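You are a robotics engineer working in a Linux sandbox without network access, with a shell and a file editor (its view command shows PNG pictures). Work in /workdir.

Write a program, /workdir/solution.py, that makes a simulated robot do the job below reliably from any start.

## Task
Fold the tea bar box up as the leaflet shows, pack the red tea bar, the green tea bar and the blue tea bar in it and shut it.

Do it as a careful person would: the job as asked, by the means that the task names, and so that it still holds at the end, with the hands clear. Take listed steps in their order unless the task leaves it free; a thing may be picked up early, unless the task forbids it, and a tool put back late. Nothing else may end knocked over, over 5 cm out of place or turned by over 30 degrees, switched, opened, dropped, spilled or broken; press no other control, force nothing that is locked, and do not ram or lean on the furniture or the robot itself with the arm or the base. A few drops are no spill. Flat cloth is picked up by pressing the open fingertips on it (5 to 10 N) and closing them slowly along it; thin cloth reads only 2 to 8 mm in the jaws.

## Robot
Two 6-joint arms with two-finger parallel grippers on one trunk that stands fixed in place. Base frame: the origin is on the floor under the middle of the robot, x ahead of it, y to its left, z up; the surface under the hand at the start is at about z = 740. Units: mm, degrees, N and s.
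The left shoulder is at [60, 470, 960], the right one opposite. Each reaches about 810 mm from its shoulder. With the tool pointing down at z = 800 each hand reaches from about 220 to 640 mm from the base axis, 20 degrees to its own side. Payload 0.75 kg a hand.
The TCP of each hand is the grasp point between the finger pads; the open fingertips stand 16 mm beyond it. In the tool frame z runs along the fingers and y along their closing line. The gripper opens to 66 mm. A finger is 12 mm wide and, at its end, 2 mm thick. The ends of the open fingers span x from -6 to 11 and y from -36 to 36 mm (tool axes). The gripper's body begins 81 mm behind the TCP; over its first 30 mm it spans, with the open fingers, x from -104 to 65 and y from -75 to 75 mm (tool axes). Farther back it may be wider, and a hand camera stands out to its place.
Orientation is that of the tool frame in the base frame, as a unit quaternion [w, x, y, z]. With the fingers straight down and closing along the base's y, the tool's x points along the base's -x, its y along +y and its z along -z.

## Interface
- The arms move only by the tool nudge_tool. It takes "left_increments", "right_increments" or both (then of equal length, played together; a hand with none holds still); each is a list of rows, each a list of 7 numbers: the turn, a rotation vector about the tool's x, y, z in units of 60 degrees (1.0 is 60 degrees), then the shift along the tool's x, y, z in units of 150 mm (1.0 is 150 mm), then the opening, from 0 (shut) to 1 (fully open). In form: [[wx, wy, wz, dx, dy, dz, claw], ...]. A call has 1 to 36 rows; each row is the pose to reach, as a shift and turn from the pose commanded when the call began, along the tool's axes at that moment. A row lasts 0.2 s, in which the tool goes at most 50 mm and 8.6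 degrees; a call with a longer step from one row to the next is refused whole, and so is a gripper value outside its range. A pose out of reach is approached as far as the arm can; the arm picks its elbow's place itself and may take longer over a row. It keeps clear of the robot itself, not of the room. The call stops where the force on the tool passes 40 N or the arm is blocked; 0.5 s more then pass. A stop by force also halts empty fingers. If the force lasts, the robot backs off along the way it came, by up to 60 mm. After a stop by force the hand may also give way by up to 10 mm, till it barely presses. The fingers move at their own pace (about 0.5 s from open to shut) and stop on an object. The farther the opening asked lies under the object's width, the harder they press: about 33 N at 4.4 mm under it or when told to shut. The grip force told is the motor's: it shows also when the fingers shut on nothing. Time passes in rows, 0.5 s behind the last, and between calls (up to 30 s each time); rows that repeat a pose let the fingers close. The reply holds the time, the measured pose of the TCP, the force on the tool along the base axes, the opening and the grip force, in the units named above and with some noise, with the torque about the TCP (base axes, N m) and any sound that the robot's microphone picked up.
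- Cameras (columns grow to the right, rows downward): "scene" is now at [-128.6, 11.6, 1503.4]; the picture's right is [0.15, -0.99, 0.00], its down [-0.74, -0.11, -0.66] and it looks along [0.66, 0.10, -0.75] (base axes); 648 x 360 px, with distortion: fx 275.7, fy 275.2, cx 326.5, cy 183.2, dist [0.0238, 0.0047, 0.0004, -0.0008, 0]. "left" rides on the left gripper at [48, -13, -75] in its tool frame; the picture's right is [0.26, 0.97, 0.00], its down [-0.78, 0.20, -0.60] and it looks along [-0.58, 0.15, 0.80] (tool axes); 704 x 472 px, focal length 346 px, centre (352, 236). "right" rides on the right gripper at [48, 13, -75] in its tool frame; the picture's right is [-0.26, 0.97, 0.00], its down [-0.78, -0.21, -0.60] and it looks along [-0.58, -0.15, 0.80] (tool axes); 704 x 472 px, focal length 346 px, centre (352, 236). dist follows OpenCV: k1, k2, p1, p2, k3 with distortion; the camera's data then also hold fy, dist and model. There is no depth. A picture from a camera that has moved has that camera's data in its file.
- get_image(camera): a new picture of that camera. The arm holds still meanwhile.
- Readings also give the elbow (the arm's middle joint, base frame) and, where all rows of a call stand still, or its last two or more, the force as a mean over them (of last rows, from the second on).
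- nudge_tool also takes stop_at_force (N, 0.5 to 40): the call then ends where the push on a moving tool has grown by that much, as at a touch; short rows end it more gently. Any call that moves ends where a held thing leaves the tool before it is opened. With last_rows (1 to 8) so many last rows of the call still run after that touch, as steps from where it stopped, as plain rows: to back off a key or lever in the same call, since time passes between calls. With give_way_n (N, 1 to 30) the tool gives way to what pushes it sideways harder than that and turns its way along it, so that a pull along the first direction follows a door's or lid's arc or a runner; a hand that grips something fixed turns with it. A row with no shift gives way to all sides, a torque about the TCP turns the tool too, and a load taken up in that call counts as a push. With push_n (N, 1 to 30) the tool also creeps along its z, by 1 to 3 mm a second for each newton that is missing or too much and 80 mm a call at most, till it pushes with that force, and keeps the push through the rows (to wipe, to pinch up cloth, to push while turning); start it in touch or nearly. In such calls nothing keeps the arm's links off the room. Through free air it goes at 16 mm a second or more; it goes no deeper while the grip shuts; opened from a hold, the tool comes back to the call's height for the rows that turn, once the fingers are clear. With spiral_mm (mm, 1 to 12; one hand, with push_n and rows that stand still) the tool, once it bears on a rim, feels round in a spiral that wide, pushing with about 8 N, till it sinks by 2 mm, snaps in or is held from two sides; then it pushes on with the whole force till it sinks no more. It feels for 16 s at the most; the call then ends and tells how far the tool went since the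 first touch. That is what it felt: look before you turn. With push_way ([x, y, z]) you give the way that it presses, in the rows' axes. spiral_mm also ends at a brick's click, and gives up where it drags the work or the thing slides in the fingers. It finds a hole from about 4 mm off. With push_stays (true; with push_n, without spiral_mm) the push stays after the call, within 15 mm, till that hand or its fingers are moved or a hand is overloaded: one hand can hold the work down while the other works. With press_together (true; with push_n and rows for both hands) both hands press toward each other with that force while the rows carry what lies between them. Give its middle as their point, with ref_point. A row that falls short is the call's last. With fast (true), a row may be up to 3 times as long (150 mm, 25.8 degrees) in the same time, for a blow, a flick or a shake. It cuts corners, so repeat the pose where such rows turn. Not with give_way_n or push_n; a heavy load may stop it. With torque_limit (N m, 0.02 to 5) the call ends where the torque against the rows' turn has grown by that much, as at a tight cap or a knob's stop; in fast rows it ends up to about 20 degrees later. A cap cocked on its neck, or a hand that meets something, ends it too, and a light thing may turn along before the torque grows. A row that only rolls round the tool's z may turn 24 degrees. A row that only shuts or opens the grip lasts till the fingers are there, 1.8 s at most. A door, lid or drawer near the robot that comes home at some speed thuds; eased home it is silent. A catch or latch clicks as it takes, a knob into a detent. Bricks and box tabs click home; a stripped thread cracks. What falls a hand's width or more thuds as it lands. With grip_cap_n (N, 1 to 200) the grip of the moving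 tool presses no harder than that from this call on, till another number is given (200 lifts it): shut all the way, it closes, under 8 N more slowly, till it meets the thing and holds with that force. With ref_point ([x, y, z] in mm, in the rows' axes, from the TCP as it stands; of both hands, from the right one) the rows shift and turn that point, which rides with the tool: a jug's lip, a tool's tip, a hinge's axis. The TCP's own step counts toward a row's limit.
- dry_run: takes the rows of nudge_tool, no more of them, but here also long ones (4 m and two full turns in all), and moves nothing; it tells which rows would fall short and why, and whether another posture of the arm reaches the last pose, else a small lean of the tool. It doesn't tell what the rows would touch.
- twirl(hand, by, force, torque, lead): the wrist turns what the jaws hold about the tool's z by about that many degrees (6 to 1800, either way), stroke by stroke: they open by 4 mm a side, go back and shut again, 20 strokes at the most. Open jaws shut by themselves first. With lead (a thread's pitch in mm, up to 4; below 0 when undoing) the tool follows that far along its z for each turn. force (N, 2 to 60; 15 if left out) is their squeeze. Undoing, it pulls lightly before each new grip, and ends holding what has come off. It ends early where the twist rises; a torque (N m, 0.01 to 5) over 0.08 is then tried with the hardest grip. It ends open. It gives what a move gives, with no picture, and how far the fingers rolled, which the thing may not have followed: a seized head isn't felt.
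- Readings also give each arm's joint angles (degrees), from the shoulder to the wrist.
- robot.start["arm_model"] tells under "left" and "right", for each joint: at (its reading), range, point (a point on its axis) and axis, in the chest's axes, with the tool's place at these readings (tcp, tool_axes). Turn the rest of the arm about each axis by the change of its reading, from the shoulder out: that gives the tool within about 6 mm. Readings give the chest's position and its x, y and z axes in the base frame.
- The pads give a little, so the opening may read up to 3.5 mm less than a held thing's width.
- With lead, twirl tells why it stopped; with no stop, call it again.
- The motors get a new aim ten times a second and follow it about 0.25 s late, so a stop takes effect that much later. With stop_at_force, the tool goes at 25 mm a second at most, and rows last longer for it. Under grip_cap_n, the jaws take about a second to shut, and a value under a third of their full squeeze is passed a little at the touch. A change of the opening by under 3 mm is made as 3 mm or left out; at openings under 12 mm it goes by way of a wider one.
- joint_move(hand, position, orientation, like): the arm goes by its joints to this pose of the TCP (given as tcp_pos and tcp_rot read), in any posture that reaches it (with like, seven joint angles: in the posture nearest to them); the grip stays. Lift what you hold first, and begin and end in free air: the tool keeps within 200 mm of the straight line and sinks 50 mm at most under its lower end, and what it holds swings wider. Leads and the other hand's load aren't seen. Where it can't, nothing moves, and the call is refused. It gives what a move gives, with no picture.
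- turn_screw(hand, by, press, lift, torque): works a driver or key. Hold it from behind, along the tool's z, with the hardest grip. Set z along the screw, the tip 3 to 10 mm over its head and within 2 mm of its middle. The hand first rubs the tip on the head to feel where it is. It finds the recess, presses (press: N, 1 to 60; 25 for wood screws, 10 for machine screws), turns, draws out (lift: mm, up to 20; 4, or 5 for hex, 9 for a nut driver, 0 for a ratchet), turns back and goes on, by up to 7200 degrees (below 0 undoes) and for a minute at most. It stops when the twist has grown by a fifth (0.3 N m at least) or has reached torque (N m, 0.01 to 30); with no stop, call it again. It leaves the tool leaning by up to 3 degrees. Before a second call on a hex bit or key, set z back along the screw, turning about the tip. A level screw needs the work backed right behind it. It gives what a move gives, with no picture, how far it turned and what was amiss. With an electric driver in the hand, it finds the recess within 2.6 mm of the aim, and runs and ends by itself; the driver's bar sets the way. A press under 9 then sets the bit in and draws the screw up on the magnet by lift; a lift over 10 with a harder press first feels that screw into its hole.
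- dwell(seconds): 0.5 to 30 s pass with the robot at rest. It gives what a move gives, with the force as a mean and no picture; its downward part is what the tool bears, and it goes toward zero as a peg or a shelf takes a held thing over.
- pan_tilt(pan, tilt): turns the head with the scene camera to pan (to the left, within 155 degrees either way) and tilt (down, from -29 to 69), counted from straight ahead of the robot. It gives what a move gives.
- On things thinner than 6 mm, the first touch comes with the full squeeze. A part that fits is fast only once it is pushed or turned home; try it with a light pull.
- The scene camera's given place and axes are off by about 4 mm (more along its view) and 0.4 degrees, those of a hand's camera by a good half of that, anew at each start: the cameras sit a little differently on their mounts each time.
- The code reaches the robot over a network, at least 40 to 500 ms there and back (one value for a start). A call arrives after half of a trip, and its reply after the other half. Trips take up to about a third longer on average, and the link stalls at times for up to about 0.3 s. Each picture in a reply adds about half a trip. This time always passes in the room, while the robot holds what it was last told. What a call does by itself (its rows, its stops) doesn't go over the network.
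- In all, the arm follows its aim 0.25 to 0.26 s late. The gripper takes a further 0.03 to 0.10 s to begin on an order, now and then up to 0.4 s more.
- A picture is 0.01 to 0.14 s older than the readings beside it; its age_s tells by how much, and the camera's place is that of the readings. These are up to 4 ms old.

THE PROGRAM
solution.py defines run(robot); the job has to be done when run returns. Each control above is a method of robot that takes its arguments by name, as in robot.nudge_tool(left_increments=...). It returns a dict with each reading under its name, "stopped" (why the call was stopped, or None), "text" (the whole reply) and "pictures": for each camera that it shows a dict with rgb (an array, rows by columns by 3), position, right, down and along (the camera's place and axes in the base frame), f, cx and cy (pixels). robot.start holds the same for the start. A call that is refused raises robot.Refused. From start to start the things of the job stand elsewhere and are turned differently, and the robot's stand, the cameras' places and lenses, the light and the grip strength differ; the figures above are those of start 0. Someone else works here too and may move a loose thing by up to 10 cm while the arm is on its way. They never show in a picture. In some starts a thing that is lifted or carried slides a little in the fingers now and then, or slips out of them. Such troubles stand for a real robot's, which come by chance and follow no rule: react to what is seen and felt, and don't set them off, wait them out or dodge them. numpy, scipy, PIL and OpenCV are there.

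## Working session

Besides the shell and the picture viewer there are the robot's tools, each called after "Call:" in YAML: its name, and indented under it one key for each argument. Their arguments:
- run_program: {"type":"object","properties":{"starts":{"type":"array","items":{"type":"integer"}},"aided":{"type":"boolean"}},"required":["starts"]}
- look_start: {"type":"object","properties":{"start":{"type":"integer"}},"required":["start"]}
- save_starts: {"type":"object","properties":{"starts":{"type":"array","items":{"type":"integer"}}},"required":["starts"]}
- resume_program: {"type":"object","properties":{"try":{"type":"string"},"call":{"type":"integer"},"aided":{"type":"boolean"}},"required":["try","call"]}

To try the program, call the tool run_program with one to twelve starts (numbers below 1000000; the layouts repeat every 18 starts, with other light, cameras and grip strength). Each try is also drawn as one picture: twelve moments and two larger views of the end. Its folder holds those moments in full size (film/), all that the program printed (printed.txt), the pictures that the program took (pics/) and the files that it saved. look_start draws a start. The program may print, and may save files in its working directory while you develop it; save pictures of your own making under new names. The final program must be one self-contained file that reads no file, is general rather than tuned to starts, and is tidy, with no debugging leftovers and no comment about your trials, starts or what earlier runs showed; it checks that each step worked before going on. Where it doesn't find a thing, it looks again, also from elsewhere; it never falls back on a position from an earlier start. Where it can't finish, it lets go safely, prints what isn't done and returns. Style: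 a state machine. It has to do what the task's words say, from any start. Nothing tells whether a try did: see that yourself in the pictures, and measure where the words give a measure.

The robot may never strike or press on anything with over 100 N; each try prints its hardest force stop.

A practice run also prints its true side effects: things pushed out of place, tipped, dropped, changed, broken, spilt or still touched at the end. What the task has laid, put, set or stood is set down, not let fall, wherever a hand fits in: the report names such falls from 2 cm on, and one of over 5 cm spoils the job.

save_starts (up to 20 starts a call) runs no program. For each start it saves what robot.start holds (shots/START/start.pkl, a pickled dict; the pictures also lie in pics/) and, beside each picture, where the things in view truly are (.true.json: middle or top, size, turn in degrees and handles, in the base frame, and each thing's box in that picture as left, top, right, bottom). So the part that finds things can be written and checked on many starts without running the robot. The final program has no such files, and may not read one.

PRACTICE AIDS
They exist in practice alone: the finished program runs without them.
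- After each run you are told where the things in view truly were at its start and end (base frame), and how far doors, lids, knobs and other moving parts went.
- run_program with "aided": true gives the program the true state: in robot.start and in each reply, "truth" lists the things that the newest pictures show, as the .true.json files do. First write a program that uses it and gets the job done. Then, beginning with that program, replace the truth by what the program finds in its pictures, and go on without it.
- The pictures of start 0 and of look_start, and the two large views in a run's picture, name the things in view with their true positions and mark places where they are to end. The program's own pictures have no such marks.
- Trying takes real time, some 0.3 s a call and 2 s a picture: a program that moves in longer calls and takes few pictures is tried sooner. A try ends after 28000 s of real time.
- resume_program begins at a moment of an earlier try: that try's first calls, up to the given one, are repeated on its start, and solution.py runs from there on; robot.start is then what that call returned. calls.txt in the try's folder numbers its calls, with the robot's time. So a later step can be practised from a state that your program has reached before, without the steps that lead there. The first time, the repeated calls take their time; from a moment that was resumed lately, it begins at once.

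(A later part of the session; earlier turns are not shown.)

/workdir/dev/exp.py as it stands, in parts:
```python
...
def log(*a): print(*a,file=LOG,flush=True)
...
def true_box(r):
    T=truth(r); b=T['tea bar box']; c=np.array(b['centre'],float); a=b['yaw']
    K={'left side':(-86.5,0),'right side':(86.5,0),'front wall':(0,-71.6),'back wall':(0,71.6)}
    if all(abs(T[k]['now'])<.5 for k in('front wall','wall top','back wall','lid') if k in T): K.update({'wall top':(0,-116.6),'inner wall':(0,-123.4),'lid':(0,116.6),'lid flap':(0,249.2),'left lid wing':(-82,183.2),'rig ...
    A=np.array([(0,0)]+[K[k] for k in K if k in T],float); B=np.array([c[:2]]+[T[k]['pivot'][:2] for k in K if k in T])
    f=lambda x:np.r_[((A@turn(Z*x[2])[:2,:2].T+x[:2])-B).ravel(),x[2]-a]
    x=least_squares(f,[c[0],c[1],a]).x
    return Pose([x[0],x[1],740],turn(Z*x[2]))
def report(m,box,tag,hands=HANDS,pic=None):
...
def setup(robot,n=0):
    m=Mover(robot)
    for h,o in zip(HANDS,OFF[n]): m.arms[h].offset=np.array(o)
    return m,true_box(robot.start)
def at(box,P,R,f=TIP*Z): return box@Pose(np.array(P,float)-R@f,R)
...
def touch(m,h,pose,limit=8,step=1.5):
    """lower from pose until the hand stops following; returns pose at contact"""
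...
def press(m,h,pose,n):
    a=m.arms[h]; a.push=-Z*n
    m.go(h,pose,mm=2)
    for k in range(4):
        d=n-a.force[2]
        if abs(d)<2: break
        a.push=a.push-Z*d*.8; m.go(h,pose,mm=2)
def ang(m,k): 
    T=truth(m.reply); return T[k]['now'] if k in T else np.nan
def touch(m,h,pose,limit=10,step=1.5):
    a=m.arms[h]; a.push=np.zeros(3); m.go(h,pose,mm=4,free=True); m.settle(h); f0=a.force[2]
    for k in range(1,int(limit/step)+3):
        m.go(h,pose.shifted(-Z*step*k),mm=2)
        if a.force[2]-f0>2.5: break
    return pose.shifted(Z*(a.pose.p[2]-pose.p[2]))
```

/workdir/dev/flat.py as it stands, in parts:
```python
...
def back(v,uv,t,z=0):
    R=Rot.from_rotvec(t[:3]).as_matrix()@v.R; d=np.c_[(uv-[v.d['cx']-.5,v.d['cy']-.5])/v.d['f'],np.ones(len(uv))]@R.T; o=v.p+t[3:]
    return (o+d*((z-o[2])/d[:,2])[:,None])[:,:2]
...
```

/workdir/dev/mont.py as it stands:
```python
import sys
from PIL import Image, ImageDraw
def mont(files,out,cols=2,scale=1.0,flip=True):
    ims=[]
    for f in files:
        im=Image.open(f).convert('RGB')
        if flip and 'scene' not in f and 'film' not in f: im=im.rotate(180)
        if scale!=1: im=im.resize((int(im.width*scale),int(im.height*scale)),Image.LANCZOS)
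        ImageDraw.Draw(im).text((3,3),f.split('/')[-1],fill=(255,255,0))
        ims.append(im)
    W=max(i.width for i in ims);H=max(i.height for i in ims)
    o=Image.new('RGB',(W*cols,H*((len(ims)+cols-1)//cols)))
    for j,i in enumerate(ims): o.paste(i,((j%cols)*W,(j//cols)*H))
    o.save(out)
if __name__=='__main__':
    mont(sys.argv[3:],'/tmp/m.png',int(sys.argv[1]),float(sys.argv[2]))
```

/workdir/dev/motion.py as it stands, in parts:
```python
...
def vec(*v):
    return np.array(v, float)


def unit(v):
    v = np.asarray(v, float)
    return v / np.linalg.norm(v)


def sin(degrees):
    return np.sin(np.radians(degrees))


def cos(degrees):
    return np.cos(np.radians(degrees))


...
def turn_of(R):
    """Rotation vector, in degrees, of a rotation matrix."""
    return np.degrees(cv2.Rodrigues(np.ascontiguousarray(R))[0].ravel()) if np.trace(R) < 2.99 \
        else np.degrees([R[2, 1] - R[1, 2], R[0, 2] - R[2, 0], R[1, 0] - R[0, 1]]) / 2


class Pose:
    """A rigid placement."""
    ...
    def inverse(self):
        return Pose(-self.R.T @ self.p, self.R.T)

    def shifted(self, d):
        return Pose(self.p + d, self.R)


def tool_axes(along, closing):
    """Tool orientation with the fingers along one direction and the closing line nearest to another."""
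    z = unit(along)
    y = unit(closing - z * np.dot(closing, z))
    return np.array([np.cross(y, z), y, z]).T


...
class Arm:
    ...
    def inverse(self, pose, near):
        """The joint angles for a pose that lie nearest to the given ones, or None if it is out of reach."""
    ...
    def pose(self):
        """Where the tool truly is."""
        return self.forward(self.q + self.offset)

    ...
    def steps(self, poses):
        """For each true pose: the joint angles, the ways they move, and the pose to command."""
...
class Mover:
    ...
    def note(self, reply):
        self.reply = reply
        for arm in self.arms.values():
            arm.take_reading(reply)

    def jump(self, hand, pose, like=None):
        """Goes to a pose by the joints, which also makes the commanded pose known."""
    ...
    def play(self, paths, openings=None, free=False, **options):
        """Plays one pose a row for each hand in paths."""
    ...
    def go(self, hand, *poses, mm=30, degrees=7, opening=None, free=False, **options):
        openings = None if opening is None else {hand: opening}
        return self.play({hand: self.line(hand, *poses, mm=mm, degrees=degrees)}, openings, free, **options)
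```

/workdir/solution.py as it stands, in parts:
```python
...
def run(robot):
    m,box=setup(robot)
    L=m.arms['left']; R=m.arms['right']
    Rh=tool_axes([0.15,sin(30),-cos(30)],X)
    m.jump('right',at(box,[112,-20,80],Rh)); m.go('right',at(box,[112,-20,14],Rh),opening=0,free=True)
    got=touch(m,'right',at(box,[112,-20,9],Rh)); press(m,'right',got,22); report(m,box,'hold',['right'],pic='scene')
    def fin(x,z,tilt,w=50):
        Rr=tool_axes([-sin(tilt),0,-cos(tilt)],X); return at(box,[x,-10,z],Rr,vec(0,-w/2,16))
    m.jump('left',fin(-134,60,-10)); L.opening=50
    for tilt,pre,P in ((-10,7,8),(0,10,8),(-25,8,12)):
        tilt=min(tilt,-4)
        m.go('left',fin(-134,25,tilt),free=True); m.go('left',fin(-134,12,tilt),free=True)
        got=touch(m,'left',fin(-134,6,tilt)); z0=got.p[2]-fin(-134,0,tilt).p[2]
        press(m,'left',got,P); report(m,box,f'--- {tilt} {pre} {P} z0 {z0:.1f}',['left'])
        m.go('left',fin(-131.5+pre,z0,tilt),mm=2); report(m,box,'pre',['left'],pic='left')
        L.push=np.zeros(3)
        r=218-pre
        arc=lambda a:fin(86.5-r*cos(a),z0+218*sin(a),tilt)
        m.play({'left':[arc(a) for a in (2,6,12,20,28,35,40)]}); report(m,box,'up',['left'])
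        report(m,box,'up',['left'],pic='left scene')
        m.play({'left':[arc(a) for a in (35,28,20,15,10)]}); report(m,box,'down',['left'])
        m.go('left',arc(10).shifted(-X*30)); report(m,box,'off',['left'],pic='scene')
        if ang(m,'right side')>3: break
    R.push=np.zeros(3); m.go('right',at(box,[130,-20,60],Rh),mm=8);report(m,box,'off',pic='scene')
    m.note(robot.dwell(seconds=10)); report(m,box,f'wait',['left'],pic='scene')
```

```bash
cd /workdir; cat > dev/e1.py <<'EOF'
def rows_open(m,h,poses,opens,**o):
    a=m.arms[h]; steps=a.steps(poses); back=a.command.inverse(); inc=[]
    for (q,way,c),w in zip(steps,[opens[0]]+list(opens)):
        mv=back@c; inc.append([*(turn_of(mv.R)/60),*(mv.p/150),w/66])
    m.note(m.robot.nudge_tool(**{h+'_increments':inc},**o)); a.aim,a.way,a.command=steps[-1]; a.opening=opens[-1]
    if m.reply['stopped']: a.aim,a.way,a.command=a.q.copy(),np.zeros(6),a.read
def run(robot):
    m,box=setup(robot)
    L=m.arms['left']
    def pinch(tilt,z,w,x=-76):
        R=tool_axes([-sin(tilt),0,-cos(tilt)],X); return at(box,[x,10,z],R,vec(0,w/2+2*(tilt>0),16))
    m.jump('left',pinch(-1.2,100,66,-68)); 
    m.go('left',pinch(-1.2,12,66,-68),opening=66,free=True); report(m,box,'above',['left'],pic='scene')
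    got=touch(m,'left',pinch(-1.2,7,66,-68)); report(m,box,f'touch',['left'])
    z=3+got.p[2]-pinch(-1.2,3,66).p[2]; log('z',z)
    press(m,'left',pinch(-1.2,z,66,-68),15);press(m,'left',pinch(-1.2,z,66,-68),29);report(m,box,f'press {L.push}',['left'],pic='left')
    m.go('left',pinch(-1.2,z,66,-68),opening=58); report(m,box,f'close',['left'])
    x=-68-4
    for t,w in ((3,58),(6,55),(9,55),(12,52),(16,52),(20,49),(25,46),(30,46),(30,40),(25,34),(20,28),(10,20),(0,12)):
        m.go('left',pinch(t,z,58,x),opening=w,degrees=2); report(m,box,f'rolled {t} {w}',['left'])
        if t>=12 and ang(m,'left side')<3: break
    report(m,box,f'rolled',['left'],pic='left')
    L.push=np.zeros(3)
    m.go('left',pinch(t,z+5,58,x),opening=66); report(m,box,f'open',['left'],pic='left')
    m.note(robot.dwell(seconds=5)); report(m,box,f'wait',['left'],pic='scene')
EOF
cat dev/motion.py dev/exp.py dev/e1.py > solution.py
```

```text
(no output)
```

Call:
run_program:
  starts: [0]
  aided: true

```text
start 0: the program ran to its end; ended at 36 s after 21 calls; force stops 1, the hardest at 48 N; side effects: gs flat box is still touched; picture: runs/017_start0/film.png
truly, at the start (base frame, mm): tea bar box middle [400.0, 58.0, 741.0], turned -9.0 degrees; tea bar middle [568.0, -317.0, 749.0], turned 29.0 degrees; tea bar box inside top [400.0, 60.0, 743.0], turned -9.0 degrees; tea bar middle [413.0, -242.0, 749.0], turned 169.0 degrees; tea bar middle [632.0, -202.0, 749.0], turned -165.0 degrees; tea bar box inner wall middle [378.0, -86.0, 741.0], turned to 0.0 degrees (shut 90.0, open 0.0); tea bar box wall top middle [382.0, -61.0, 741.0], turned to -0.0 degrees (shut 90.0, open 0.0); tea bar box left side middle [292.0, 74.0, 741.0], turned to 0.0 degrees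 (shut 90.0, open 0.0); tea bar box front wall middle [386.0, -35.0, 741.0], turned to -0.0 degrees (shut 90.0, open 0.0); tea bar box right front ear middle [493.0, -54.0, 741.0], turned to -0.0 degrees (shut 90.0, open 0.0); tea bar box left back ear middle [306.0, 167.0, 741.0], turned to 0.0 degrees (shut 90.0, open 0.0); tea bar box left front ear middle [278.0, -21.0, 741.0], turned to -0.0 degrees (shut 90.0, open 0.0); tea bar box back wall middle [414.0, 151.0, 741.0], turned to -0.0 degrees (shut 90.0, open 0.0); tea bar box left lid wing middle [330.0, 257.0, 741.0], turned to 0.0 degrees (shut 90.0, open 0.0); tea bar box lid middle [428.0, 239.0, 741.0], turned to -0.0 degrees (shut 90.0, open 0.0); tea bar box right side middle [508.0, 42.0, 741.0], turned to 0.0 degrees (shut 90.0, open 0.0)
truly, at the end (base frame, mm): tea bar box middle [401.0, 57.0, 742.0], turned -9.0 degrees; tea bar middle [568.0, -317.0, 749.0], turned 29.0 degrees; tea bar middle [413.0, -242.0, 749.0], turned 169.0 degrees; tea bar middle [632.0, -202.0, 749.0], turned -165.0 degrees; tea bar box left side middle [293.0, 74.0, 742.0], turned to 0.2 degrees (shut 90.0, open 0.0); tea bar box left back ear middle [308.0, 166.0, 742.0], turned to 0.1 degrees (shut 90.0, open 0.0); tea bar box left front ear middle [279.0, -22.0, 742.0], turned to 0.0 degrees (shut 90.0, open 0.0); tea bar box back wall middle [416.0, 150.0, 742.0], turned to -0.0 degrees (shut 90.0, open 0.0); tea bar box front wall middle [387.0, -36.0, 742.0], turned to 0.1 degrees (shut 90.0, open 0.0); tea bar box wall top middle [383.0, -62.0, 742.0], turned to -0.0 degrees (shut 90.0, open 0.0); tea bar box left lid wing middle [332.0, 256.0, 742.0], turned to 0.0 degrees (shut 90.0, open 0.0); tea bar box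 inner wall middle [379.0, -87.0, 742.0], turned to -0.0 degrees (shut 90.0, open 0.0); tea bar box lid middle [429.0, 238.0, 742.0], turned to -0.0 degrees (shut 90.0, open 0.0); tea bar box right side middle [509.0, 41.0, 742.0], turned to 0.0 degrees (shut 90.0, open 0.0); tea bar box right front ear middle [494.0, -55.0, 742.0], turned to 0.1 degrees (shut 90.0, open 0.0); tea bar box lid flap middle [442.0, 322.0, 741.0], turned to 0.0 degrees (shut 90.0, open 0.0)
truly, parts that move: tea bar box inner wall turns from 90 (shut) to 0 (open) degrees: 0 at the start, 0 to 0 on the way, -0 at the end; tea bar box wall top turns from 90 (shut) to 0 (open) degrees: -0 at the start, -0 to -0 on the way, -0 at the end; tea bar box left side turns from 90 (shut) to 0 (open) degrees: 0 at the start, 0 to 13.4 on the way, 0.2 at the end; tea bar box front wall turns from 90 (shut) to 0 (open) degrees: -0 at the start, -0 to 0.1 on the way, 0.1 at the end; tea bar box right front ear turns from 90 (shut) to 0 (open) degrees: -0 at the start, -0 to 0.2 on the way, 0.1 at the end; tea bar box left back ear turns from 90 (shut) to 0 (open) degrees: 0 at the start, 0 to 0.1 on the way, 0.1 at the end; tea bar box left front ear turns from 90 (shut) to 0 (open) degrees: -0 at the start, -0 to -0 on the way, 0 at the end; tea bar box back wall turns from 90 (shut) to 0 (open) degrees: -0 at the start, -0 to -0 on the way, -0 at the end
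```

```bash
cd /workdir; cat runs/$(ls runs | tail -1)/log.txt
```

```text
4 above:  | box [-0.1 -0.1  1. ] yaw -0 tilt 0 | l tip [-100.4    9.1   13.5] e [ 0.6 -0.9  2.2] F [ 0.4 -1.1  0.5] w 66.1 
8 touch:  | box [-0.1 -0.1  1. ] yaw -0 tilt 0 | l tip [-101.2   11.6    3. ] e [-0.3  1.6 -1.8] F [-1.   0.7  4.1] w 65.7 
z 3.7350405109209532
12 press [ -0.  -0. -29.]:  | box [-0.1 -0.1  1. ] yaw -0 tilt 0 | l tip [-100.8   11.4    2.7] e [ 0.2  1.4 -0.4] F [-4.3  1.8 30.4] w 65.7 
18 close:  | box [-0.1 -0.1  1. ] yaw -0 tilt 0 | l tip [-100.7   11.5    2.6] e [ 0.3  1.5 -0.5] F [-1.2  0.  32.5] w 64.6 
20 rolled 3 58: LS=5 | box [-0.1 -0.1  1. ] yaw -0 tilt 0 | l tip [-100.7   11.3    4.9] e [ 2.3  1.3 -0.4] F [-0.8  0.7 25.9] w 64.2 
26 rolled 6 55: LS=10 | box [0.9 0.1 1. ] yaw -0 tilt 0 | l tip [-102.2   11.5    6.5] e [ 0.7  1.5 -0.5] F [-3.6  2.1 26.7] w 59.7 
27 rolled 9 55: LS=13 | box [0.9 0.1 1. ] yaw -0 tilt 0 | l tip [-101.8   11.6    8. ] e [ 0.8  1.6 -0.6] F [-1.7  1.8 27.1] w 59.3 
28 rolled 12 52:  | box [0.9 0.1 1. ] yaw -0 tilt 0 | l tip [-101.2   11.8    8.7] e [ 1.1  1.8 -1.5] F [-2.2  3.1 26.6] w 50.9 
28 rolled:  | box [0.9 0.1 1. ] yaw -0 tilt 0 | l tip [-101.2   11.8    8.7] e [ 1.1  1.8 -1.5] F [-2.2  3.1 26.6] w 50.9 
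30 open:  | box [ 1.1 -0.9  2. ] yaw -0 tilt 0 | l tip [-106.7   10.9   10.9] e [0. 0. 0.] F [-0.9  0.2  5.5] w 65.4 stopped in row 1 (left hand): the force on the tool passed its limit at 48 N (the readings are from after the stop); the commanded pose is now the measured one
36 wait:  | box [ 1.1 -0.9  2. ] yaw -0 tilt 0 | l tip [-105.7   10.9   10.8] e [ 1.1  0.  -0.1] F [0.1 0.2 0.2] w 59.3 
```

```bash
cd /workdir; cat > dev/e1.py <<'EOF'
def run(robot):
    m,box=setup(robot)
    L=m.arms['left']; R=m.arms['right']
    Rh=tool_axes([0.15,sin(30),-cos(30)],X)
    m.jump('right',at(box,[-20,-40,80],Rh)); m.go('right',at(box,[-20,-40,14],Rh),opening=0,free=True)
    got=touch(m,'right',at(box,[-20,-40,9],Rh)); press(m,'right',got,24); report(m,box,'hold',['right'],pic='scene')
    def fin(x,z,tilt,w=66):
        Rr=tool_axes([-sin(tilt),-.2,-cos(tilt)],X); return at(box,[x,0,z],Rr,vec(0,-w/2,16))
    def fin(x,z,tilt,w=66):
        Rr=tool_axes([-sin(tilt),0,-cos(tilt)],X); return at(box,[x,30,z],Rr,vec(0,-w/2,16))
    m.jump('left',fin(-134,60,-4)); L.opening=66
    for tilt,pre,P,t2 in ((-3.8,12,10,-3.8),(-3.8,12,10,-15),(-3.8,16,12,-3.8)):
        m.go('left',fin(-134,25,tilt),free=True); m.go('left',fin(-134,12,tilt),free=True)
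        got=touch(m,'left',fin(-134,6,tilt)); z0=got.p[2]-fin(-134,0,tilt).p[2]
        press(m,'left',got,P); report(m,box,f'--- {tilt} {pre} {P} z0 {z0:.1f}',['left'])
        m.go('left',fin(-131.5+pre,z0,tilt),mm=2); report(m,box,'pre',['left'])
        m.note(robot.dwell(seconds=3)); report(m,box,f'dwell {ang(m,"left side")}',['left'])
        if t2!=tilt:
            m.go('left',fin(-131.5+pre,z0,t2),degrees=2); report(m,box,f'ramp {ang(m,"left side")}',['left'])
            m.note(robot.dwell(seconds=3)); report(m,box,f'dwell {ang(m,"left side")}',['left'])
        L.push=np.zeros(3)
        arc=lambda a,pre=pre:fin(-86.5-45*cos(a)+pre,z0+45*sin(a),t2)
        m.play({'left':[arc(a) for a in (5,15,25,35,45)]}); report(m,box,'up',['left'],pic='left')
        if ang(m,'left side')>10:
            for a in (60,75,90):
                m.go('left',arc(a,4),mm=5); report(m,box,f'a {a}',['left'])
            m.go('left',arc(90,-30)); report(m,box,'off',['left'],pic='left')
            break
        m.go('left',arc(45).shifted(-X*30)); report(m,box,'off',['left'],pic='scene')
    R.push=np.zeros(3); m.go('right',at(box,[-20,-40,80],Rh),mm=8);report(m,box,'off',pic='scene')
    m.note(robot.dwell(seconds=20)); report(m,box,f'wait',['left'],pic='scene')
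EOF
cat dev/motion.py dev/exp.py dev/e1.py > solution.py
```

```text
(no output)
```

Call:
run_program:
  starts: [0]
  aided: true

```text
start 0: the program ran to its end; ended at 117 s after 74 calls; force stops 0; side effects: none; picture: runs/018_start0/film.png
truly, at the start (base frame, mm): tea bar box middle [400.0, 58.0, 741.0], turned -9.0 degrees; tea bar middle [568.0, -317.0, 749.0], turned 29.0 degrees; tea bar box inside top [400.0, 60.0, 743.0], turned -9.0 degrees; tea bar middle [413.0, -242.0, 749.0], turned 169.0 degrees; tea bar middle [632.0, -202.0, 749.0], turned -165.0 degrees; tea bar box inner wall middle [378.0, -86.0, 741.0], turned to 0.0 degrees (shut 90.0, open 0.0); tea bar box wall top middle [382.0, -61.0, 741.0], turned to -0.0 degrees (shut 90.0, open 0.0); tea bar box left side middle [292.0, 74.0, 741.0], turned to 0.0 degrees (shut 90.0, open 0.0); tea bar box front wall middle [386.0, -35.0, 741.0], turned to -0.0 degrees (shut 90.0, open 0.0); tea bar box right front ear middle [493.0, -54.0, 741.0], turned to -0.0 degrees (shut 90.0, open 0.0); tea bar box left back ear middle [306.0, 167.0, 741.0], turned to 0.0 degrees (shut 90.0, open 0.0); tea bar box left front ear middle [278.0, -21.0, 741.0], turned to -0.0 degrees (shut 90.0, open 0.0); tea bar box back wall middle [414.0, 151.0, 741.0], turned to -0.0 degrees (shut 90.0, open 0.0); tea bar box left lid wing middle [330.0, 257.0, 741.0], turned to 0.0 degrees (shut 90.0, open 0.0); tea bar box lid middle [428.0, 239.0, 741.0], turned to -0.0 degrees (shut 90.0, open 0.0); tea bar box right side middle [508.0, 42.0, 741.0], turned to 0.0 degrees (shut 90.0, open 0.0)
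truly, at the end (base frame, mm): tea bar box middle [402.0, 55.0, 742.0], turned -10.0 degrees; tea bar box inside top [403.0, 57.0, 743.0], turned -10.0 degrees; tea bar middle [413.0, -242.0, 749.0], turned 169.0 degrees; tea bar middle [632.0, -202.0, 749.0], turned -165.0 degrees; tea bar box left side middle [295.0, 74.0, 742.0], turned to 0.1 degrees (shut 90.0, open 0.0); tea bar box front wall middle [386.0, -38.0, 742.0], turned to 0.0 degrees (shut 90.0, open 0.0); tea bar box left back ear middle [311.0, 166.0, 742.0], turned to 0.0 degrees (shut 90.0, open 0.0); tea bar box wall top middle [382.0, -63.0, 742.0], turned to -0.0 degrees (shut 90.0, open 0.0); tea bar box inner wall middle [377.0, -88.0, 742.0], turned to -0.0 degrees (shut 90.0, open 0.0); tea bar box left front ear middle [278.0, -21.0, 742.0], turned to 0.0 degrees (shut 90.0, open 0.0); tea bar box back wall middle [419.0, 148.0, 742.0], turned to -0.0 degrees (shut 90.0, open 0.0); tea bar box right front ear middle [493.0, -59.0, 742.0], turned to 0.0 degrees (shut 90.0, open 0.0); tea bar box right side middle [510.0, 36.0, 742.0], turned to 0.0 degrees (shut 90.0, open 0.0); tea bar box left lid wing middle [337.0, 255.0, 742.0], turned to 0.0 degrees (shut 90.0, open 0.0); tea bar box lid middle [434.0, 236.0, 741.0], turned to 0.0 degrees (shut 90.0, open 0.0); tea bar box lid flap middle [449.0, 319.0, 742.0], turned to 0.0 degrees (shut 90.0, open 0.0)
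truly, parts that move: tea bar box inner wall turns from 90 (shut) to 0 (open) degrees: 0 at the start, 0 to 0 on the way, -0 at the end; tea bar box wall top turns from 90 (shut) to 0 (open) degrees: -0 at the start, -0 to -0 on the way, -0 at the end; tea bar box left side turns from 90 (shut) to 0 (open) degrees: 0 at the start, 0 to 0.5 on the way, 0.1 at the end; tea bar box front wall turns from 90 (shut) to 0 (open) degrees: -0 at the start, -0 to -0 on the way, 0 at the end; tea bar box right front ear turns from 90 (shut) to 0 (open) degrees: -0 at the start, -0 to -0 on the way, 0 at the end; tea bar box left back ear turns from 90 (shut) to 0 (open) degrees: 0 at the start, 0 to 0 on the way, 0 at the end; tea bar box left front ear turns from 90 (shut) to 0 (open) degrees: -0 at the start, -0 to -0 on the way, 0 at the end; tea bar box back wall turns from 90 (shut) to 0 (open) degrees: -0 at the start, -0 to -0 on the way, -0 at the end
```

```bash
cd /workdir; cat runs/$(ls runs | tail -1)/log.txt
```

```text
17 hold:  | box [-0.2  0.9  1. ] yaw -0 tilt 0 | r tip [-18.4 -37.    2.8] e [ 1.6  3.  -0.3] F [ 1.1  5.  24.8] w 0.0 
33 --- -3.8 12 10 z0 0.9:  | box [-0.1 -0.1  1. ] yaw -0 tilt 0 | l tip [-101.7   31.9    2.8] e [-0.7  1.9 -0.2] F [-1.   3.4 10.3] w 66.1 
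35 pre:  | box [-0.1 -0.1  1. ] yaw -0 tilt 0 | l tip [-99.9  30.6   2. ] e [-13.3   0.6  -1. ] F [-14.5   8.7  18.6] w 66.1 
39 dwell 0.0:  | box [0.9 0.1 1. ] yaw -0 tilt 0 | l tip [-99.4  30.3   2. ] e [-12.9   0.3  -1.1] F [-14.4   9.3  17.1] w 65.7 
41 up:  | box [0.9 0.1 1. ] yaw -0 tilt 0 | l tip [-72.4  30.1  35.7] e [1.  0.1 0.8] F [-0.7 -0.1 -1.2] w 66.1 
42 off:  | box [ 1.1 -0.9  1. ] yaw -0 tilt 0 | l tip [-102.8   24.3   37.5] e [ 0.3 -1.1  2.7] F [ 1.9 -1.5 -1.6] w 66.1 
54 --- -3.8 12 10 z0 5.9:  | box [ 1.1 -0.9  1. ] yaw -0 tilt 0 | l tip [-102.2   32.1    2.8] e [-1.2  2.1 -5.4] F [ 1.  -0.   9.8] w 65.7 
57 pre:  | box [ 1.1 -0.9  1. ] yaw -0 tilt 0 | l tip [-101.9   31.6    2. ] e [-15.3   1.6  -6.1] F [-9.7  4.6 14. ] w 65.7 
60 dwell 0.0:  | box [ 1.1 -0.9  1. ] yaw -0 tilt 0 | l tip [-101.4   31.5    2.1] e [-14.8   1.5  -6.1] F [-9.3  3.9 14. ] w 65.4 
63 ramp 0.0:  | box [ 1.1 -0.9  1. ] yaw -0 tilt 0 | l tip [-101.7   31.1    8.5] e [-14.1   1.1  -6. ] F [-8.8  5.9 22.6] w 66.1 
66 dwell 0.0:  | box [ 1.1 -0.9  1. ] yaw -0 tilt 0 | l tip [-101.7   30.9    8.8] e [-14.1   0.9  -5.7] F [-8.4  4.3 20.8] w 66.1 
68 up: LS=0 | box [ 1.1 -0.9  1. ] yaw -0 tilt 0 | l tip [-74.4  32.2  46.9] e [0.  2.2 0.6] F [-0.2  0.1 -1.9] w 66.1 
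70 off: LS=0 | box [ 1.1 -0.9  1. ] yaw -0 tilt 0 | l tip [-105.4   24.5   47.8] e [-1.3 -0.9  1.5] F [ 2.  -2.4 -1.1] w 66.1 
82 --- -3.8 16 12 z0 0.9: LS=0 | box [ 1.1 -0.9  1. ] yaw -0 tilt 0 | l tip [-102.9   30.3    2.8] e [-1.8  0.3 -0.2] F [-0.3  0.6 13.2] w 65.7 
85 pre: LS=0 | box [ 1.2 -1.9  1. ] yaw -0 tilt 0 | l tip [-100.6   29.8    2.2] e [-18.   -0.2  -0.8] F [-18.3  11.3  25.8] w 63.8 
89 dwell 0.5: LS=0 | box [ 2.2 -1.7  1. ] yaw -1 tilt 0 | l tip [-100.1   29.5    2.2] e [-17.5  -0.5  -0.8] F [-15.8   9.4  24.2] w 63.8 
91 up:  | box [ 2.3 -2.7  1. ] yaw -1 tilt 0 | l tip [-68.9  30.7  34.7] e [ 0.5  0.7 -0.2] F [-0.7  0.3 -1.8] w 66.1 
92 off:  | box [ 2.3 -2.7  1. ] yaw -1 tilt 0 | l tip [-102.3   22.3   33.9] e [-3.3 -3.1 -1. ] F [ 1.4 -1.3 -0.9] w 66.1 
96 off:  | box [ 2.3 -2.7  2. ] yaw -1 tilt 0 | l tip [-99.9  14.9  47.8] e [ -0.9 -10.5  12.9] F [-2.2  0.9  9.7] w 66.1 | r tip [-19.2 -47.   61.4] e [  0.8  -7.  -18.6] F [  3.2   2.2 -12. ] w 0.0 
117 wait:  | box [ 2.3 -2.7  2. ] yaw -1 tilt 0 | l tip [-97.8  13.   51.2] e [  1.3 -12.4  16.3] F [-1.7  2.  11.1] w 66.1 
```

```bash
cd /workdir; cat > dev/e1.py <<'EOF'
def run(robot):
    m,box=setup(robot)
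    L=m.arms['left']
    def pinch(tilt,z,w,x,y):
        R=tool_axes([-sin(tilt),0,-cos(tilt)],X); return at(box,[x,y,z],R,vec(0,w/2+2*(tilt>0),16))
    m.jump('left',pinch(-2.2,100,66,-68,10)); report(m,box,'above',['left'],pic='scene')
    for t0,P,cap,dq in ((-2.2,20,15,6),(-2.2,20,9,6),(-2.2,26,22,6),(-2.5,20,15,3)):
        x=-68; y=10; L.push=np.zeros(3)
        m.go('left',pinch(t0,25,66,x,y),opening=66,free=True,grip_cap_n=200);m.go('left',pinch(t0,12,66,x,y),free=True)
        got=touch(m,'left',pinch(t0,7,66,x,y))
        z=3+got.p[2]-pinch(t0,3,66,x,y).p[2]
        press(m,'left',pinch(t0,z,66,x,y),P);report(m,box,f'--- {t0} {P} {cap} z {z:.1f} {L.push}',['left'])
        m.play({'left':[L.target]*4},{'left':48},grip_cap_n=cap); report(m,box,f'close',['left'])
        w=L.width
        m.go('left',pinch(32,z,58,x-(66-w)/2*0,y),degrees=dq); report(m,box,f'rolled',['left'])
        report(m,box,f'rolled',['left'],pic='left')
        ok=ang(m,'left side')>10
        L.push=np.zeros(3)
        m.go('left',pinch(32,z,58,x,y))
        m.go('left',pinch(32,z+3,58,x,y),opening=66); report(m,box,f'open',['left'])
        m.go('left',pinch(32,60,58,x-10,y)); report(m,box,f'open',['left'],pic='left')
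        if ok: break
        m.go('left',pinch(0,60,58,x-10,y)); report(m,box,f'open',['left'],pic='scene'); box=true_box(m.reply)
    m.note(robot.dwell(seconds=5)); report(m,box,f'wait',['left'],pic='scene')
EOF
cat dev/motion.py dev/exp.py dev/e1.py > solution.py
```

```text
(no output)
```

Call:
run_program:
  starts: [0]
  aided: true

```text
start 0: the program ran to its end; ended at 105 s after 79 calls; force stops 0; side effects: none; picture: runs/019_start0/film.png
truly, at the start (base frame, mm): tea bar box middle [400.0, 58.0, 741.0], turned -9.0 degrees; tea bar middle [568.0, -317.0, 749.0], turned 29.0 degrees; tea bar box inside top [400.0, 60.0, 743.0], turned -9.0 degrees; tea bar middle [413.0, -242.0, 749.0], turned 169.0 degrees; tea bar middle [632.0, -202.0, 749.0], turned -165.0 degrees; tea bar box inner wall middle [378.0, -86.0, 741.0], turned to 0.0 degrees (shut 90.0, open 0.0); tea bar box wall top middle [382.0, -61.0, 741.0], turned to -0.0 degrees (shut 90.0, open 0.0); tea bar box left side middle [292.0, 74.0, 741.0], turned to 0.0 degrees (shut 90.0, open 0.0); tea bar box front wall middle [386.0, -35.0, 741.0], turned to -0.0 degrees (shut 90.0, open 0.0); tea bar box right front ear middle [493.0, -54.0, 741.0], turned to -0.0 degrees (shut 90.0, open 0.0); tea bar box left back ear middle [306.0, 167.0, 741.0], turned to 0.0 degrees (shut 90.0, open 0.0); tea bar box left front ear middle [278.0, -21.0, 741.0], turned to -0.0 degrees (shut 90.0, open 0.0); tea bar box back wall middle [414.0, 151.0, 741.0], turned to -0.0 degrees (shut 90.0, open 0.0); tea bar box left lid wing middle [330.0, 257.0, 741.0], turned to 0.0 degrees (shut 90.0, open 0.0); tea bar box lid middle [428.0, 239.0, 741.0], turned to -0.0 degrees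 (shut 90.0, open 0.0); tea bar box right side middle [508.0, 42.0, 741.0], turned to 0.0 degrees (shut 90.0, open 0.0)
truly, at the end (base frame, mm): tea bar box middle [417.0, 56.0, 742.0], turned -7.0 degrees; tea bar middle [568.0, -317.0, 749.0], turned 29.0 degrees; tea bar box inside top [417.0, 58.0, 743.0], turned -7.0 degrees; tea bar middle [413.0, -242.0, 749.0], turned 169.0 degrees; tea bar middle [632.0, -202.0, 749.0], turned -165.0 degrees; tea bar box left side middle [309.0, 70.0, 748.0], turned to 18.0 degrees (shut 90.0, open 0.0); tea bar box left back ear middle [322.0, 163.0, 749.0], turned to 0.9 degrees (shut 90.0, open 0.0); tea bar box left front ear middle [297.0, -26.0, 749.0], turned to 0.3 degrees (shut 90.0, open 0.0); tea bar box back wall middle [428.0, 150.0, 741.0], turned to -0.0 degrees (shut 90.0, open 0.0); tea bar box front wall middle [405.0, -37.0, 742.0], turned to 0.1 degrees (shut 90.0, open 0.0); tea bar box wall top middle [401.0, -63.0, 742.0], turned to 0.0 degrees (shut 90.0, open 0.0); tea bar box left lid wing middle [342.0, 253.0, 742.0], turned to 0.0 degrees (shut 90.0, open 0.0); tea bar box inner wall middle [398.0, -88.0, 742.0], turned to -0.0 degrees (shut 90.0, open 0.0); tea bar box lid middle [440.0, 238.0, 741.0], turned to 0.0 degrees (shut 90.0, open 0.0); tea bar box right side middle [525.0, 42.0, 742.0], turned to 0.1 degrees (shut 90.0, open 0.0); tea bar box right back ear middle [536.0, 135.0, 742.0], turned to 0.1 degrees (shut 90.0, open 0.0)
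truly, parts that move: tea bar box inner wall turns from 90 (shut) to 0 (open) degrees: 0 at the start, 0 to 0 on the way, -0 at the end; tea bar box wall top turns from 90 (shut) to 0 (open) degrees: -0 at the start, -0 to -0 on the way, 0 at the end; tea bar box left side turns from 90 (shut) to 0 (open) degrees: 0 at the start, -0.1 to 43.9 on the way, 18 at the end; tea bar box front wall turns from 90 (shut) to 0 (open) degrees: -0 at the start, -0 to 0.1 on the way, 0.1 at the end; tea bar box right front ear turns from 90 (shut) to 0 (open) degrees: -0 at the start, -0 to -0 on the way, 0 at the end; tea bar box left back ear turns from 90 (shut) to 0 (open) degrees: 0 at the start, 0 to 0.9 on the way, 0.9 at the end; tea bar box left front ear turns from 90 (shut) to 0 (open) degrees: -0 at the start, -0 to 0.3 on the way, 0.3 at the end; tea bar box back wall turns from 90 (shut) to 0 (open) degrees: -0 at the start, -0 to -0 on the way, -0 at the end
```

```bash
cd /workdir; cat runs/$(ls runs | tail -1)/log.txt
```

```text
2 above:  | box [-0.1 -0.1  1. ] yaw -0 tilt 0 | l tip [-101.2    9.7   98.2] e [-0.2 -0.3 -0.5] F [ 0.6 -0.4  0.3] w 66.1 
16 --- -2.2 20 15 z 6.7 [ -0.   -0.  -22.4]:  | box [0.9 0.1 2. ] yaw -0 tilt 0 | l tip [-98.6   8.2   5.1] e [ 2.4 -1.8 -0.3] F [ 3.2 -2.5 21.1] w 65.4 
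18 close: LBE=1 | box [0.9 0.1 2. ] yaw 1 tilt 0 | l tip [-107.1    8.3    4.3] e [-6.2 -1.7 -1.1] F [-3.8 -0.5 22.8] w 47.5 
20 rolled: LBE=1 | box [0.9 0.1 1. ] yaw 1 tilt 0 | l tip [-102.5    8.5   16.2] e [-8.2 -1.5 -6.9] F [-4.9 -0.8 16.7] w 45.2 
20 rolled: LBE=1 | box [0.9 0.1 1. ] yaw 1 tilt 0 | l tip [-102.5    8.5   16.2] e [-8.2 -1.5 -6.9] F [-4.9 -0.8 16.7] w 45.2 
23 open: LBE=1 | box [7. 0. 1.] yaw 1 tilt 0 | l tip [-93.9  12.   23.1] e [ 0.4  2.  -3. ] F [ 2.2 -1.5 -1.4] w 65.7 
24 open: LBE=1 | box [7. 0. 2.] yaw 1 tilt 0 | l tip [-104.5    8.4   71.2] e [-0.2 -1.6 -5.2] F [ 2.1 -2.4 -0.9] w 66.1 
27 open: LBE=1 | box [7. 0. 2.] yaw 1 tilt 0 | l tip [-106.     6.5   60. ] e [ 1.  -3.5  0. ] F [ 1.7 -2.4 -0.6] w 66.1 
39 --- -2.2 20 9 z 6.1 [ -0.   -0.  -22.8]: LBE=1 | box [ 0.4 -0.1  1. ] yaw 0 tilt 0 | l tip [-100.9   10.9    2.3] e [ 0.   0.9 -2.6] F [-0.5 -1.3 19.2] w 66.1 
46 close: LBE=1 | box [-0.6 -0.2  1. ] yaw 0 tilt 0 | l tip [-100.9   10.9    2.4] e [ 0.1  0.9 -2.5] F [-1.1 -0.3 18.8] w 65.0 
48 rolled: LBE=1 | box [-1.7  0.6  1. ] yaw 0 tilt 0 | l tip [-90.5  12.5  16.3] e [ 3.8  2.5 -6.3] F [ 3.2 -3.6 16.3] w 47.1 
48 rolled: LBE=1 | box [-1.9  1.6  1. ] yaw 0 tilt 0 | l tip [-90.5  12.5  16.3] e [ 3.8  2.5 -6.3] F [ 3.2 -3.6 16.3] w 47.1 
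50 open: LBE=1 | box [0.2 0.9 2. ] yaw 0 tilt 0 | l tip [-92.9  11.4  22.9] e [ 1.4  1.4 -2.7] F [ 2.7 -2.1 -1.3] w 65.7 
52 open: LBE=1 | box [0.2 0.9 2. ] yaw 0 tilt 0 | l tip [-104.6    9.3   74.4] e [-0.3 -0.7 -2.1] F [ 2.5 -1.8 -2. ] w 65.7 
54 open: LBE=1 | box [0.2 0.9 2. ] yaw 0 tilt 0 | l tip [-106.1    9.4   59.8] e [ 0.9 -0.6 -0.2] F [ 1.8 -1.1 -1. ] w 65.7 
63 --- -2.2 26 22 z 6.4 [  0.    0.  -26.4]: LBE=1 | box [-0.1 -0.3  2. ] yaw 0 tilt 0 | l tip [-100.1    9.7    4.3] e [ 0.8 -0.3 -0.9] F [ 2.6 -3.3 25.6] w 65.4 
66 close: LBE=1 | box [0.8 0.9 2. ] yaw 0 tilt 0 | l tip [-107.9    9.3    3.7] e [-7.  -0.7 -1.4] F [-3.5  0.3 28.7] w 48.3 
68 rolled: LS=2 LBE=1 | box [ 0.9 -0.1  1. ] yaw 0 tilt 0 | l tip [-103.2    9.9   16.4] e [-8.9 -0.1 -6.4] F [-4.8 -0.5 21.9] w 45.6 
68 rolled: LS=2 LBE=1 | box [ 0.9 -0.1  1. ] yaw 0 tilt 0 | l tip [-103.2    9.9   16.4] e [-8.9 -0.1 -6.4] F [-4.8 -0.5 21.9] w 45.6 
70 open: LS=2 LBE=1 | box [ 7.  -0.3  2. ] yaw 1 tilt 0 | l tip [-95.   11.7  23.2] e [-0.7  1.7 -2.6] F [ 2.1 -2.7 -1. ] w 65.7 
72 open: LS=2 LBE=1 | box [ 7.  -0.3  2. ] yaw 1 tilt 0 | l tip [-103.9   10.5   75.2] e [ 0.4  0.5 -1.3] F [ 2.6 -2.1 -0.2] w 65.7 
74 open: LS=2 LBE=1 | box [ 7.  -0.3  2. ] yaw 1 tilt 0 | l tip [-108.     9.6   60.5] e [-1.  -0.4  0.5] F [ 1.1 -2.3 -1.1] w 65.7 
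85 --- -2.5 20 15 z 5.3 [ -0.   -0.  -21.8]: LS=2 LBE=1 | box [0.7 0.3 1. ] yaw 0 tilt 0 | l tip [-101.6   11.     2.1] e [-0.6  1.  -1.7] F [ 0.8 -0.2 18.4] w 65.7 
92 close: LS=2 LBE=1 | box [-0.3  0.2  1. ] yaw 0 tilt 0 | l tip [-101.4   11.2    2.2] e [-0.5  1.2 -1.7] F [ 0.5 -0.4 20.2] w 63.1 
95 rolled: LS=44 LBE=1 | box [ 0.8 -0.7  1. ] yaw 0 tilt 0 | l tip [-99.4  11.7  17.8] e [-5.1  1.7 -3.9] F [-2.8  0.  18.6] w 50.9 
95 rolled: LS=44 LBE=1 | box [ 0.8 -0.7  1. ] yaw 0 tilt 0 | l tip [-99.4  11.7  17.8] e [-5.1  1.7 -3.9] F [-2.8  0.  18.6] w 50.9 
98 open: LS=18 LBE=1 | box [ 2.8 -0.4  2. ] yaw 0 tilt 0 | l tip [-91.8  10.2  24.6] e [ 2.5  0.2 -0.1] F [ 3.4 -2.7 -2.3] w 66.1 
99 open: LS=18 LBE=1 | box [ 2.8 -0.4  2. ] yaw 0 tilt 0 | l tip [-99.9  10.   76.4] e [ 4.4 -0.  -0. ] F [ 3.  -3.1 -1. ] w 66.1 
105 wait: LS=18 LBE=1 | box [ 2.8 -0.4  2. ] yaw 0 tilt 0 | l tip [-100.8    9.7   77.3] e [ 3.5 -0.3  0.9] F [ 3.3 -1.9 -0.6] w 66.1 
```

```bash
cd /workdir; cat > dev/e1.py <<'EOF'
def run(robot):
    m,box=setup(robot)
    L=m.arms['left']; R=m.arms['right']
    def cam_pose(p,at_,up):
        z=unit(np.array(at_,float)-p); x=unit(np.cross(up,z)); y=np.cross(z,x)
        C=np.array([[0.26,0.97,0],[-0.78,0.20,-0.60],[-0.58,0.15,0.80]]).T
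        u,_,vt=np.linalg.svd(C); C=u@vt
        Rt=np.array([x,y,z]).T@C.T
        return Pose(p-Rt@vec(48,-13,-75),Rt)
    m.jump('left',cam_pose(vec(380,200,1000),[380,-150,950],Z))
    out={}
    for k,c in enumerate((X,Y,-X,X+Y)):
        m.jump('right',Pose([380,-160,860],tool_axes(-Z,c)))
        if k==2: m.go('right',R.target,opening=0)
        p=robot.get_image(camera='left')['pictures']['left']; out[k]=(p,R.pose.p,R.pose.R,L.pose.p,L.pose.R,L.read.p,L.read.R)
    pickle.dump(out,open('hand.pkl','wb'))
EOF
cat dev/motion.py dev/exp.py dev/e1.py > solution.py; python3 - <<'EOF'
import json,glob,numpy as np
for n in range(18):
    T={}
    for f in glob.glob(f'/workdir/shots/{n}/pics/*.true.json'):
        d=json.load(open(f)); 
        for t in (d if isinstance(d,list) else d.get('things',d.get('truth',[]))):
            T[(t['name'],tuple(t.get('centre',t.get('top',()))))]=t
    b=[t for k,t in T.items() if k[0]=='tea bar box']
    print(n,[(t['centre'][:2],t['yaw']) for t in b],[(t['centre'][:2],t['yaw']) for k,t in T.items() if k[0]=='tea bar'])
EOF
```

```text
0 [([400.0, 58.0], -9.0)] [([568.0, -317.0], 29.0), ([413.0, -242.0], 169.0), ([632.0, -202.0], -165.0)]
1 [([388.0, 113.0], 14.0)] [([267.0, -215.0], -123.0), ([510.0, -282.0], 6.0), ([485.0, -170.0], 144.0)]
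2 [([389.0, 95.0], -15.0)] [([337.0, -179.0], 78.0), ([648.0, -231.0], -93.0), ([455.0, -183.0], 139.0)]
3 [([415.0, 97.0], -14.0)] [([296.0, -107.0], -26.0), ([571.0, -37.0], -122.0), ([445.0, -132.0], 116.0)]
4 [([404.0, 11.0], -6.0)] [([405.0, -271.0], 91.0), ([597.0, -99.0], -78.0), ([518.0, -218.0], -51.0)]
5 [([411.0, 59.0], 30.0)] [([351.0, -287.0], 29.0), ([475.0, -225.0], -150.0), ([623.0, -276.0], -62.0)]
6 [([389.0, 88.0], 19.0)] [([287.0, -192.0], -103.0), ([284.0, -327.0], -90.0), ([442.0, -125.0], 21.0)]
7 [([277.0, 56.0], 9.0)] [([394.0, -139.0], -6.0), ([454.0, -264.0], -126.0), ([543.0, -140.0], -44.0)]
8 [([472.0, 231.0], 12.0)] [([298.0, -79.0], 153.0), ([396.0, -75.0], 69.0), ([509.0, -235.0], -148.0)]
9 [([405.0, 156.0], -2.0)] [([278.0, -90.0], 161.0), ([435.0, -117.0], -131.0), ([584.0, -169.0], 65.0)]
10 [([414.0, 146.0], -15.0)] [([336.0, -201.0], 80.0), ([610.0, -121.0], -41.0), ([450.0, -177.0], -126.0)]
11 [([436.0, 105.0], -10.0)] [([316.0, -96.0], 118.0), ([429.0, -189.0], 53.0), ([632.0, -119.0], 150.0)]
12 [([347.0, 116.0], -2.0)] [([232.0, -123.0], 3.0), ([384.0, -225.0], 9.0), ([487.0, -205.0], -107.0)]
13 [([267.0, 55.0], 34.0)] [([339.0, -284.0], 172.0), ([337.0, -198.0], -144.0), ([488.0, -203.0], 143.0)]
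14 [([354.0, 104.0], 27.0)] [([329.0, -138.0], 1.0), ([535.0, -184.0], 46.0), ([506.0, -79.0], 66.0)]
15 [([292.0, 172.0], 2.0)] [([337.0, -61.0], 142.0), ([454.0, -193.0], 106.0), ([504.0, -83.0], 124.0)]
16 [([370.0, 164.0], 16.0)] [([289.0, -91.0], -22.0), ([456.0, -191.0], 135.0), ([571.0, -163.0], -160.0)]
17 [([327.0, 184.0], 22.0)] [([378.0, -71.0], 102.0), ([474.0, -131.0], 55.0), ([587.0, -91.0], -147.0)]
```

Call:
run_program:
  starts: [0]
  aided: true

```text
start 0: the program ran to its end; ended at 15 s after 10 calls; force stops 0; side effects: none; picture: runs/020_start0/film.png
truly, at the start (base frame, mm): tea bar box middle [400.0, 58.0, 741.0], turned -9.0 degrees; tea bar middle [568.0, -317.0, 749.0], turned 29.0 degrees; tea bar box inside top [400.0, 60.0, 743.0], turned -9.0 degrees; tea bar middle [413.0, -242.0, 749.0], turned 169.0 degrees; tea bar middle [632.0, -202.0, 749.0], turned -165.0 degrees; tea bar box inner wall middle [378.0, -86.0, 741.0], turned to 0.0 degrees (shut 90.0, open 0.0); tea bar box wall top middle [382.0, -61.0, 741.0], turned to -0.0 degrees (shut 90.0, open 0.0); tea bar box left side middle [292.0, 74.0, 741.0], turned to 0.0 degrees (shut 90.0, open 0.0); tea bar box front wall middle [386.0, -35.0, 741.0], turned to -0.0 degrees (shut 90.0, open 0.0); tea bar box right front ear middle [493.0, -54.0, 741.0], turned to -0.0 degrees (shut 90.0, open 0.0); tea bar box left back ear middle [306.0, 167.0, 741.0], turned to 0.0 degrees (shut 90.0, open 0.0); tea bar box left front ear middle [278.0, -21.0, 741.0], turned to -0.0 degrees (shut 90.0, open 0.0); tea bar box back wall middle [414.0, 151.0, 741.0], turned to -0.0 degrees (shut 90.0, open 0.0); tea bar box left lid wing middle [330.0,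 257.0, 741.0], turned to 0.0 degrees (shut 90.0, open 0.0); tea bar box lid middle [428.0, 239.0, 741.0], turned to -0.0 degrees (shut 90.0, open 0.0); tea bar box right side middle [508.0, 42.0, 741.0], turned to 0.0 degrees (shut 90.0, open 0.0)
truly, at the end (base frame, mm): tea bar box middle [400.0, 58.0, 741.0], turned -9.0 degrees; tea bar middle [568.0, -317.0, 749.0], turned 29.0 degrees; tea bar box inside top [400.0, 60.0, 743.0], turned -9.0 degrees; tea bar middle [413.0, -242.0, 749.0], turned 169.0 degrees; tea bar middle [632.0, -202.0, 749.0], turned -165.0 degrees; tea bar box inner wall middle [378.0, -86.0, 741.0], turned to 0.0 degrees (shut 90.0, open 0.0); tea bar box wall top middle [382.0, -61.0, 741.0], turned to -0.0 degrees (shut 90.0, open 0.0); tea bar box front wall middle [386.0, -35.0, 741.0], turned to -0.0 degrees (shut 90.0, open 0.0); tea bar box right front ear middle [493.0, -54.0, 741.0], turned to -0.0 degrees (shut 90.0, open 0.0); tea bar box left front ear middle [278.0, -21.0, 741.0], turned to -0.0 degrees (shut 90.0, open 0.0); tea bar box back wall middle [414.0, 151.0, 741.0], turned to -0.0 degrees (shut 90.0, open 0.0); tea bar box left back ear middle [306.0, 167.0, 741.0], turned to 0.0 degrees (shut 90.0, open 0.0); tea bar box left side middle [292.0, 74.0, 741.0], turned to 0.0 degrees (shut 90.0, open 0.0); tea bar box right side middle [508.0, 42.0, 741.0], turned to 0.0 degrees (shut 90.0, open 0.0); tea bar box lid middle [428.0, 239.0, 741.0], turned to -0.0 degrees (shut 90.0, open 0.0); tea bar box right back ear middle [522.0, 134.0, 741.0], turned to 0.0 degrees (shut 90.0, open 0.0)
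truly, parts that move: tea bar box inner wall turns from 90 (shut) to 0 (open) degrees: 0 at the start, 0 to 0 on the way, 0 at the end; tea bar box wall top turns from 90 (shut) to 0 (open) degrees: -0 at the start, -0 to -0 on the way, -0 at the end; tea bar box left side turns from 90 (shut) to 0 (open) degrees: 0 at the start, 0 to 0 on the way, 0 at the end; tea bar box front wall turns from 90 (shut) to 0 (open) degrees: -0 at the start, -0 to -0 on the way, -0 at the end; tea bar box right front ear turns from 90 (shut) to 0 (open) degrees: -0 at the start, -0 to -0 on the way, -0 at the end; tea bar box left back ear turns from 90 (shut) to 0 (open) degrees: 0 at the start, 0 to 0 on the way, 0 at the end; tea bar box left front ear turns from 90 (shut) to 0 (open) degrees: -0 at the start, -0 to -0 on the way, -0 at the end; tea bar box back wall turns from 90 (shut) to 0 (open) degrees: -0 at the start, -0 to -0 on the way, -0 at the end
```

```bash
cd /workdir; d=runs/$(ls runs | tail -1); python3 dev/mont.py 2 1 $(ls $d/pics/*left.png | tail -4)
```

```text
(no output)
```

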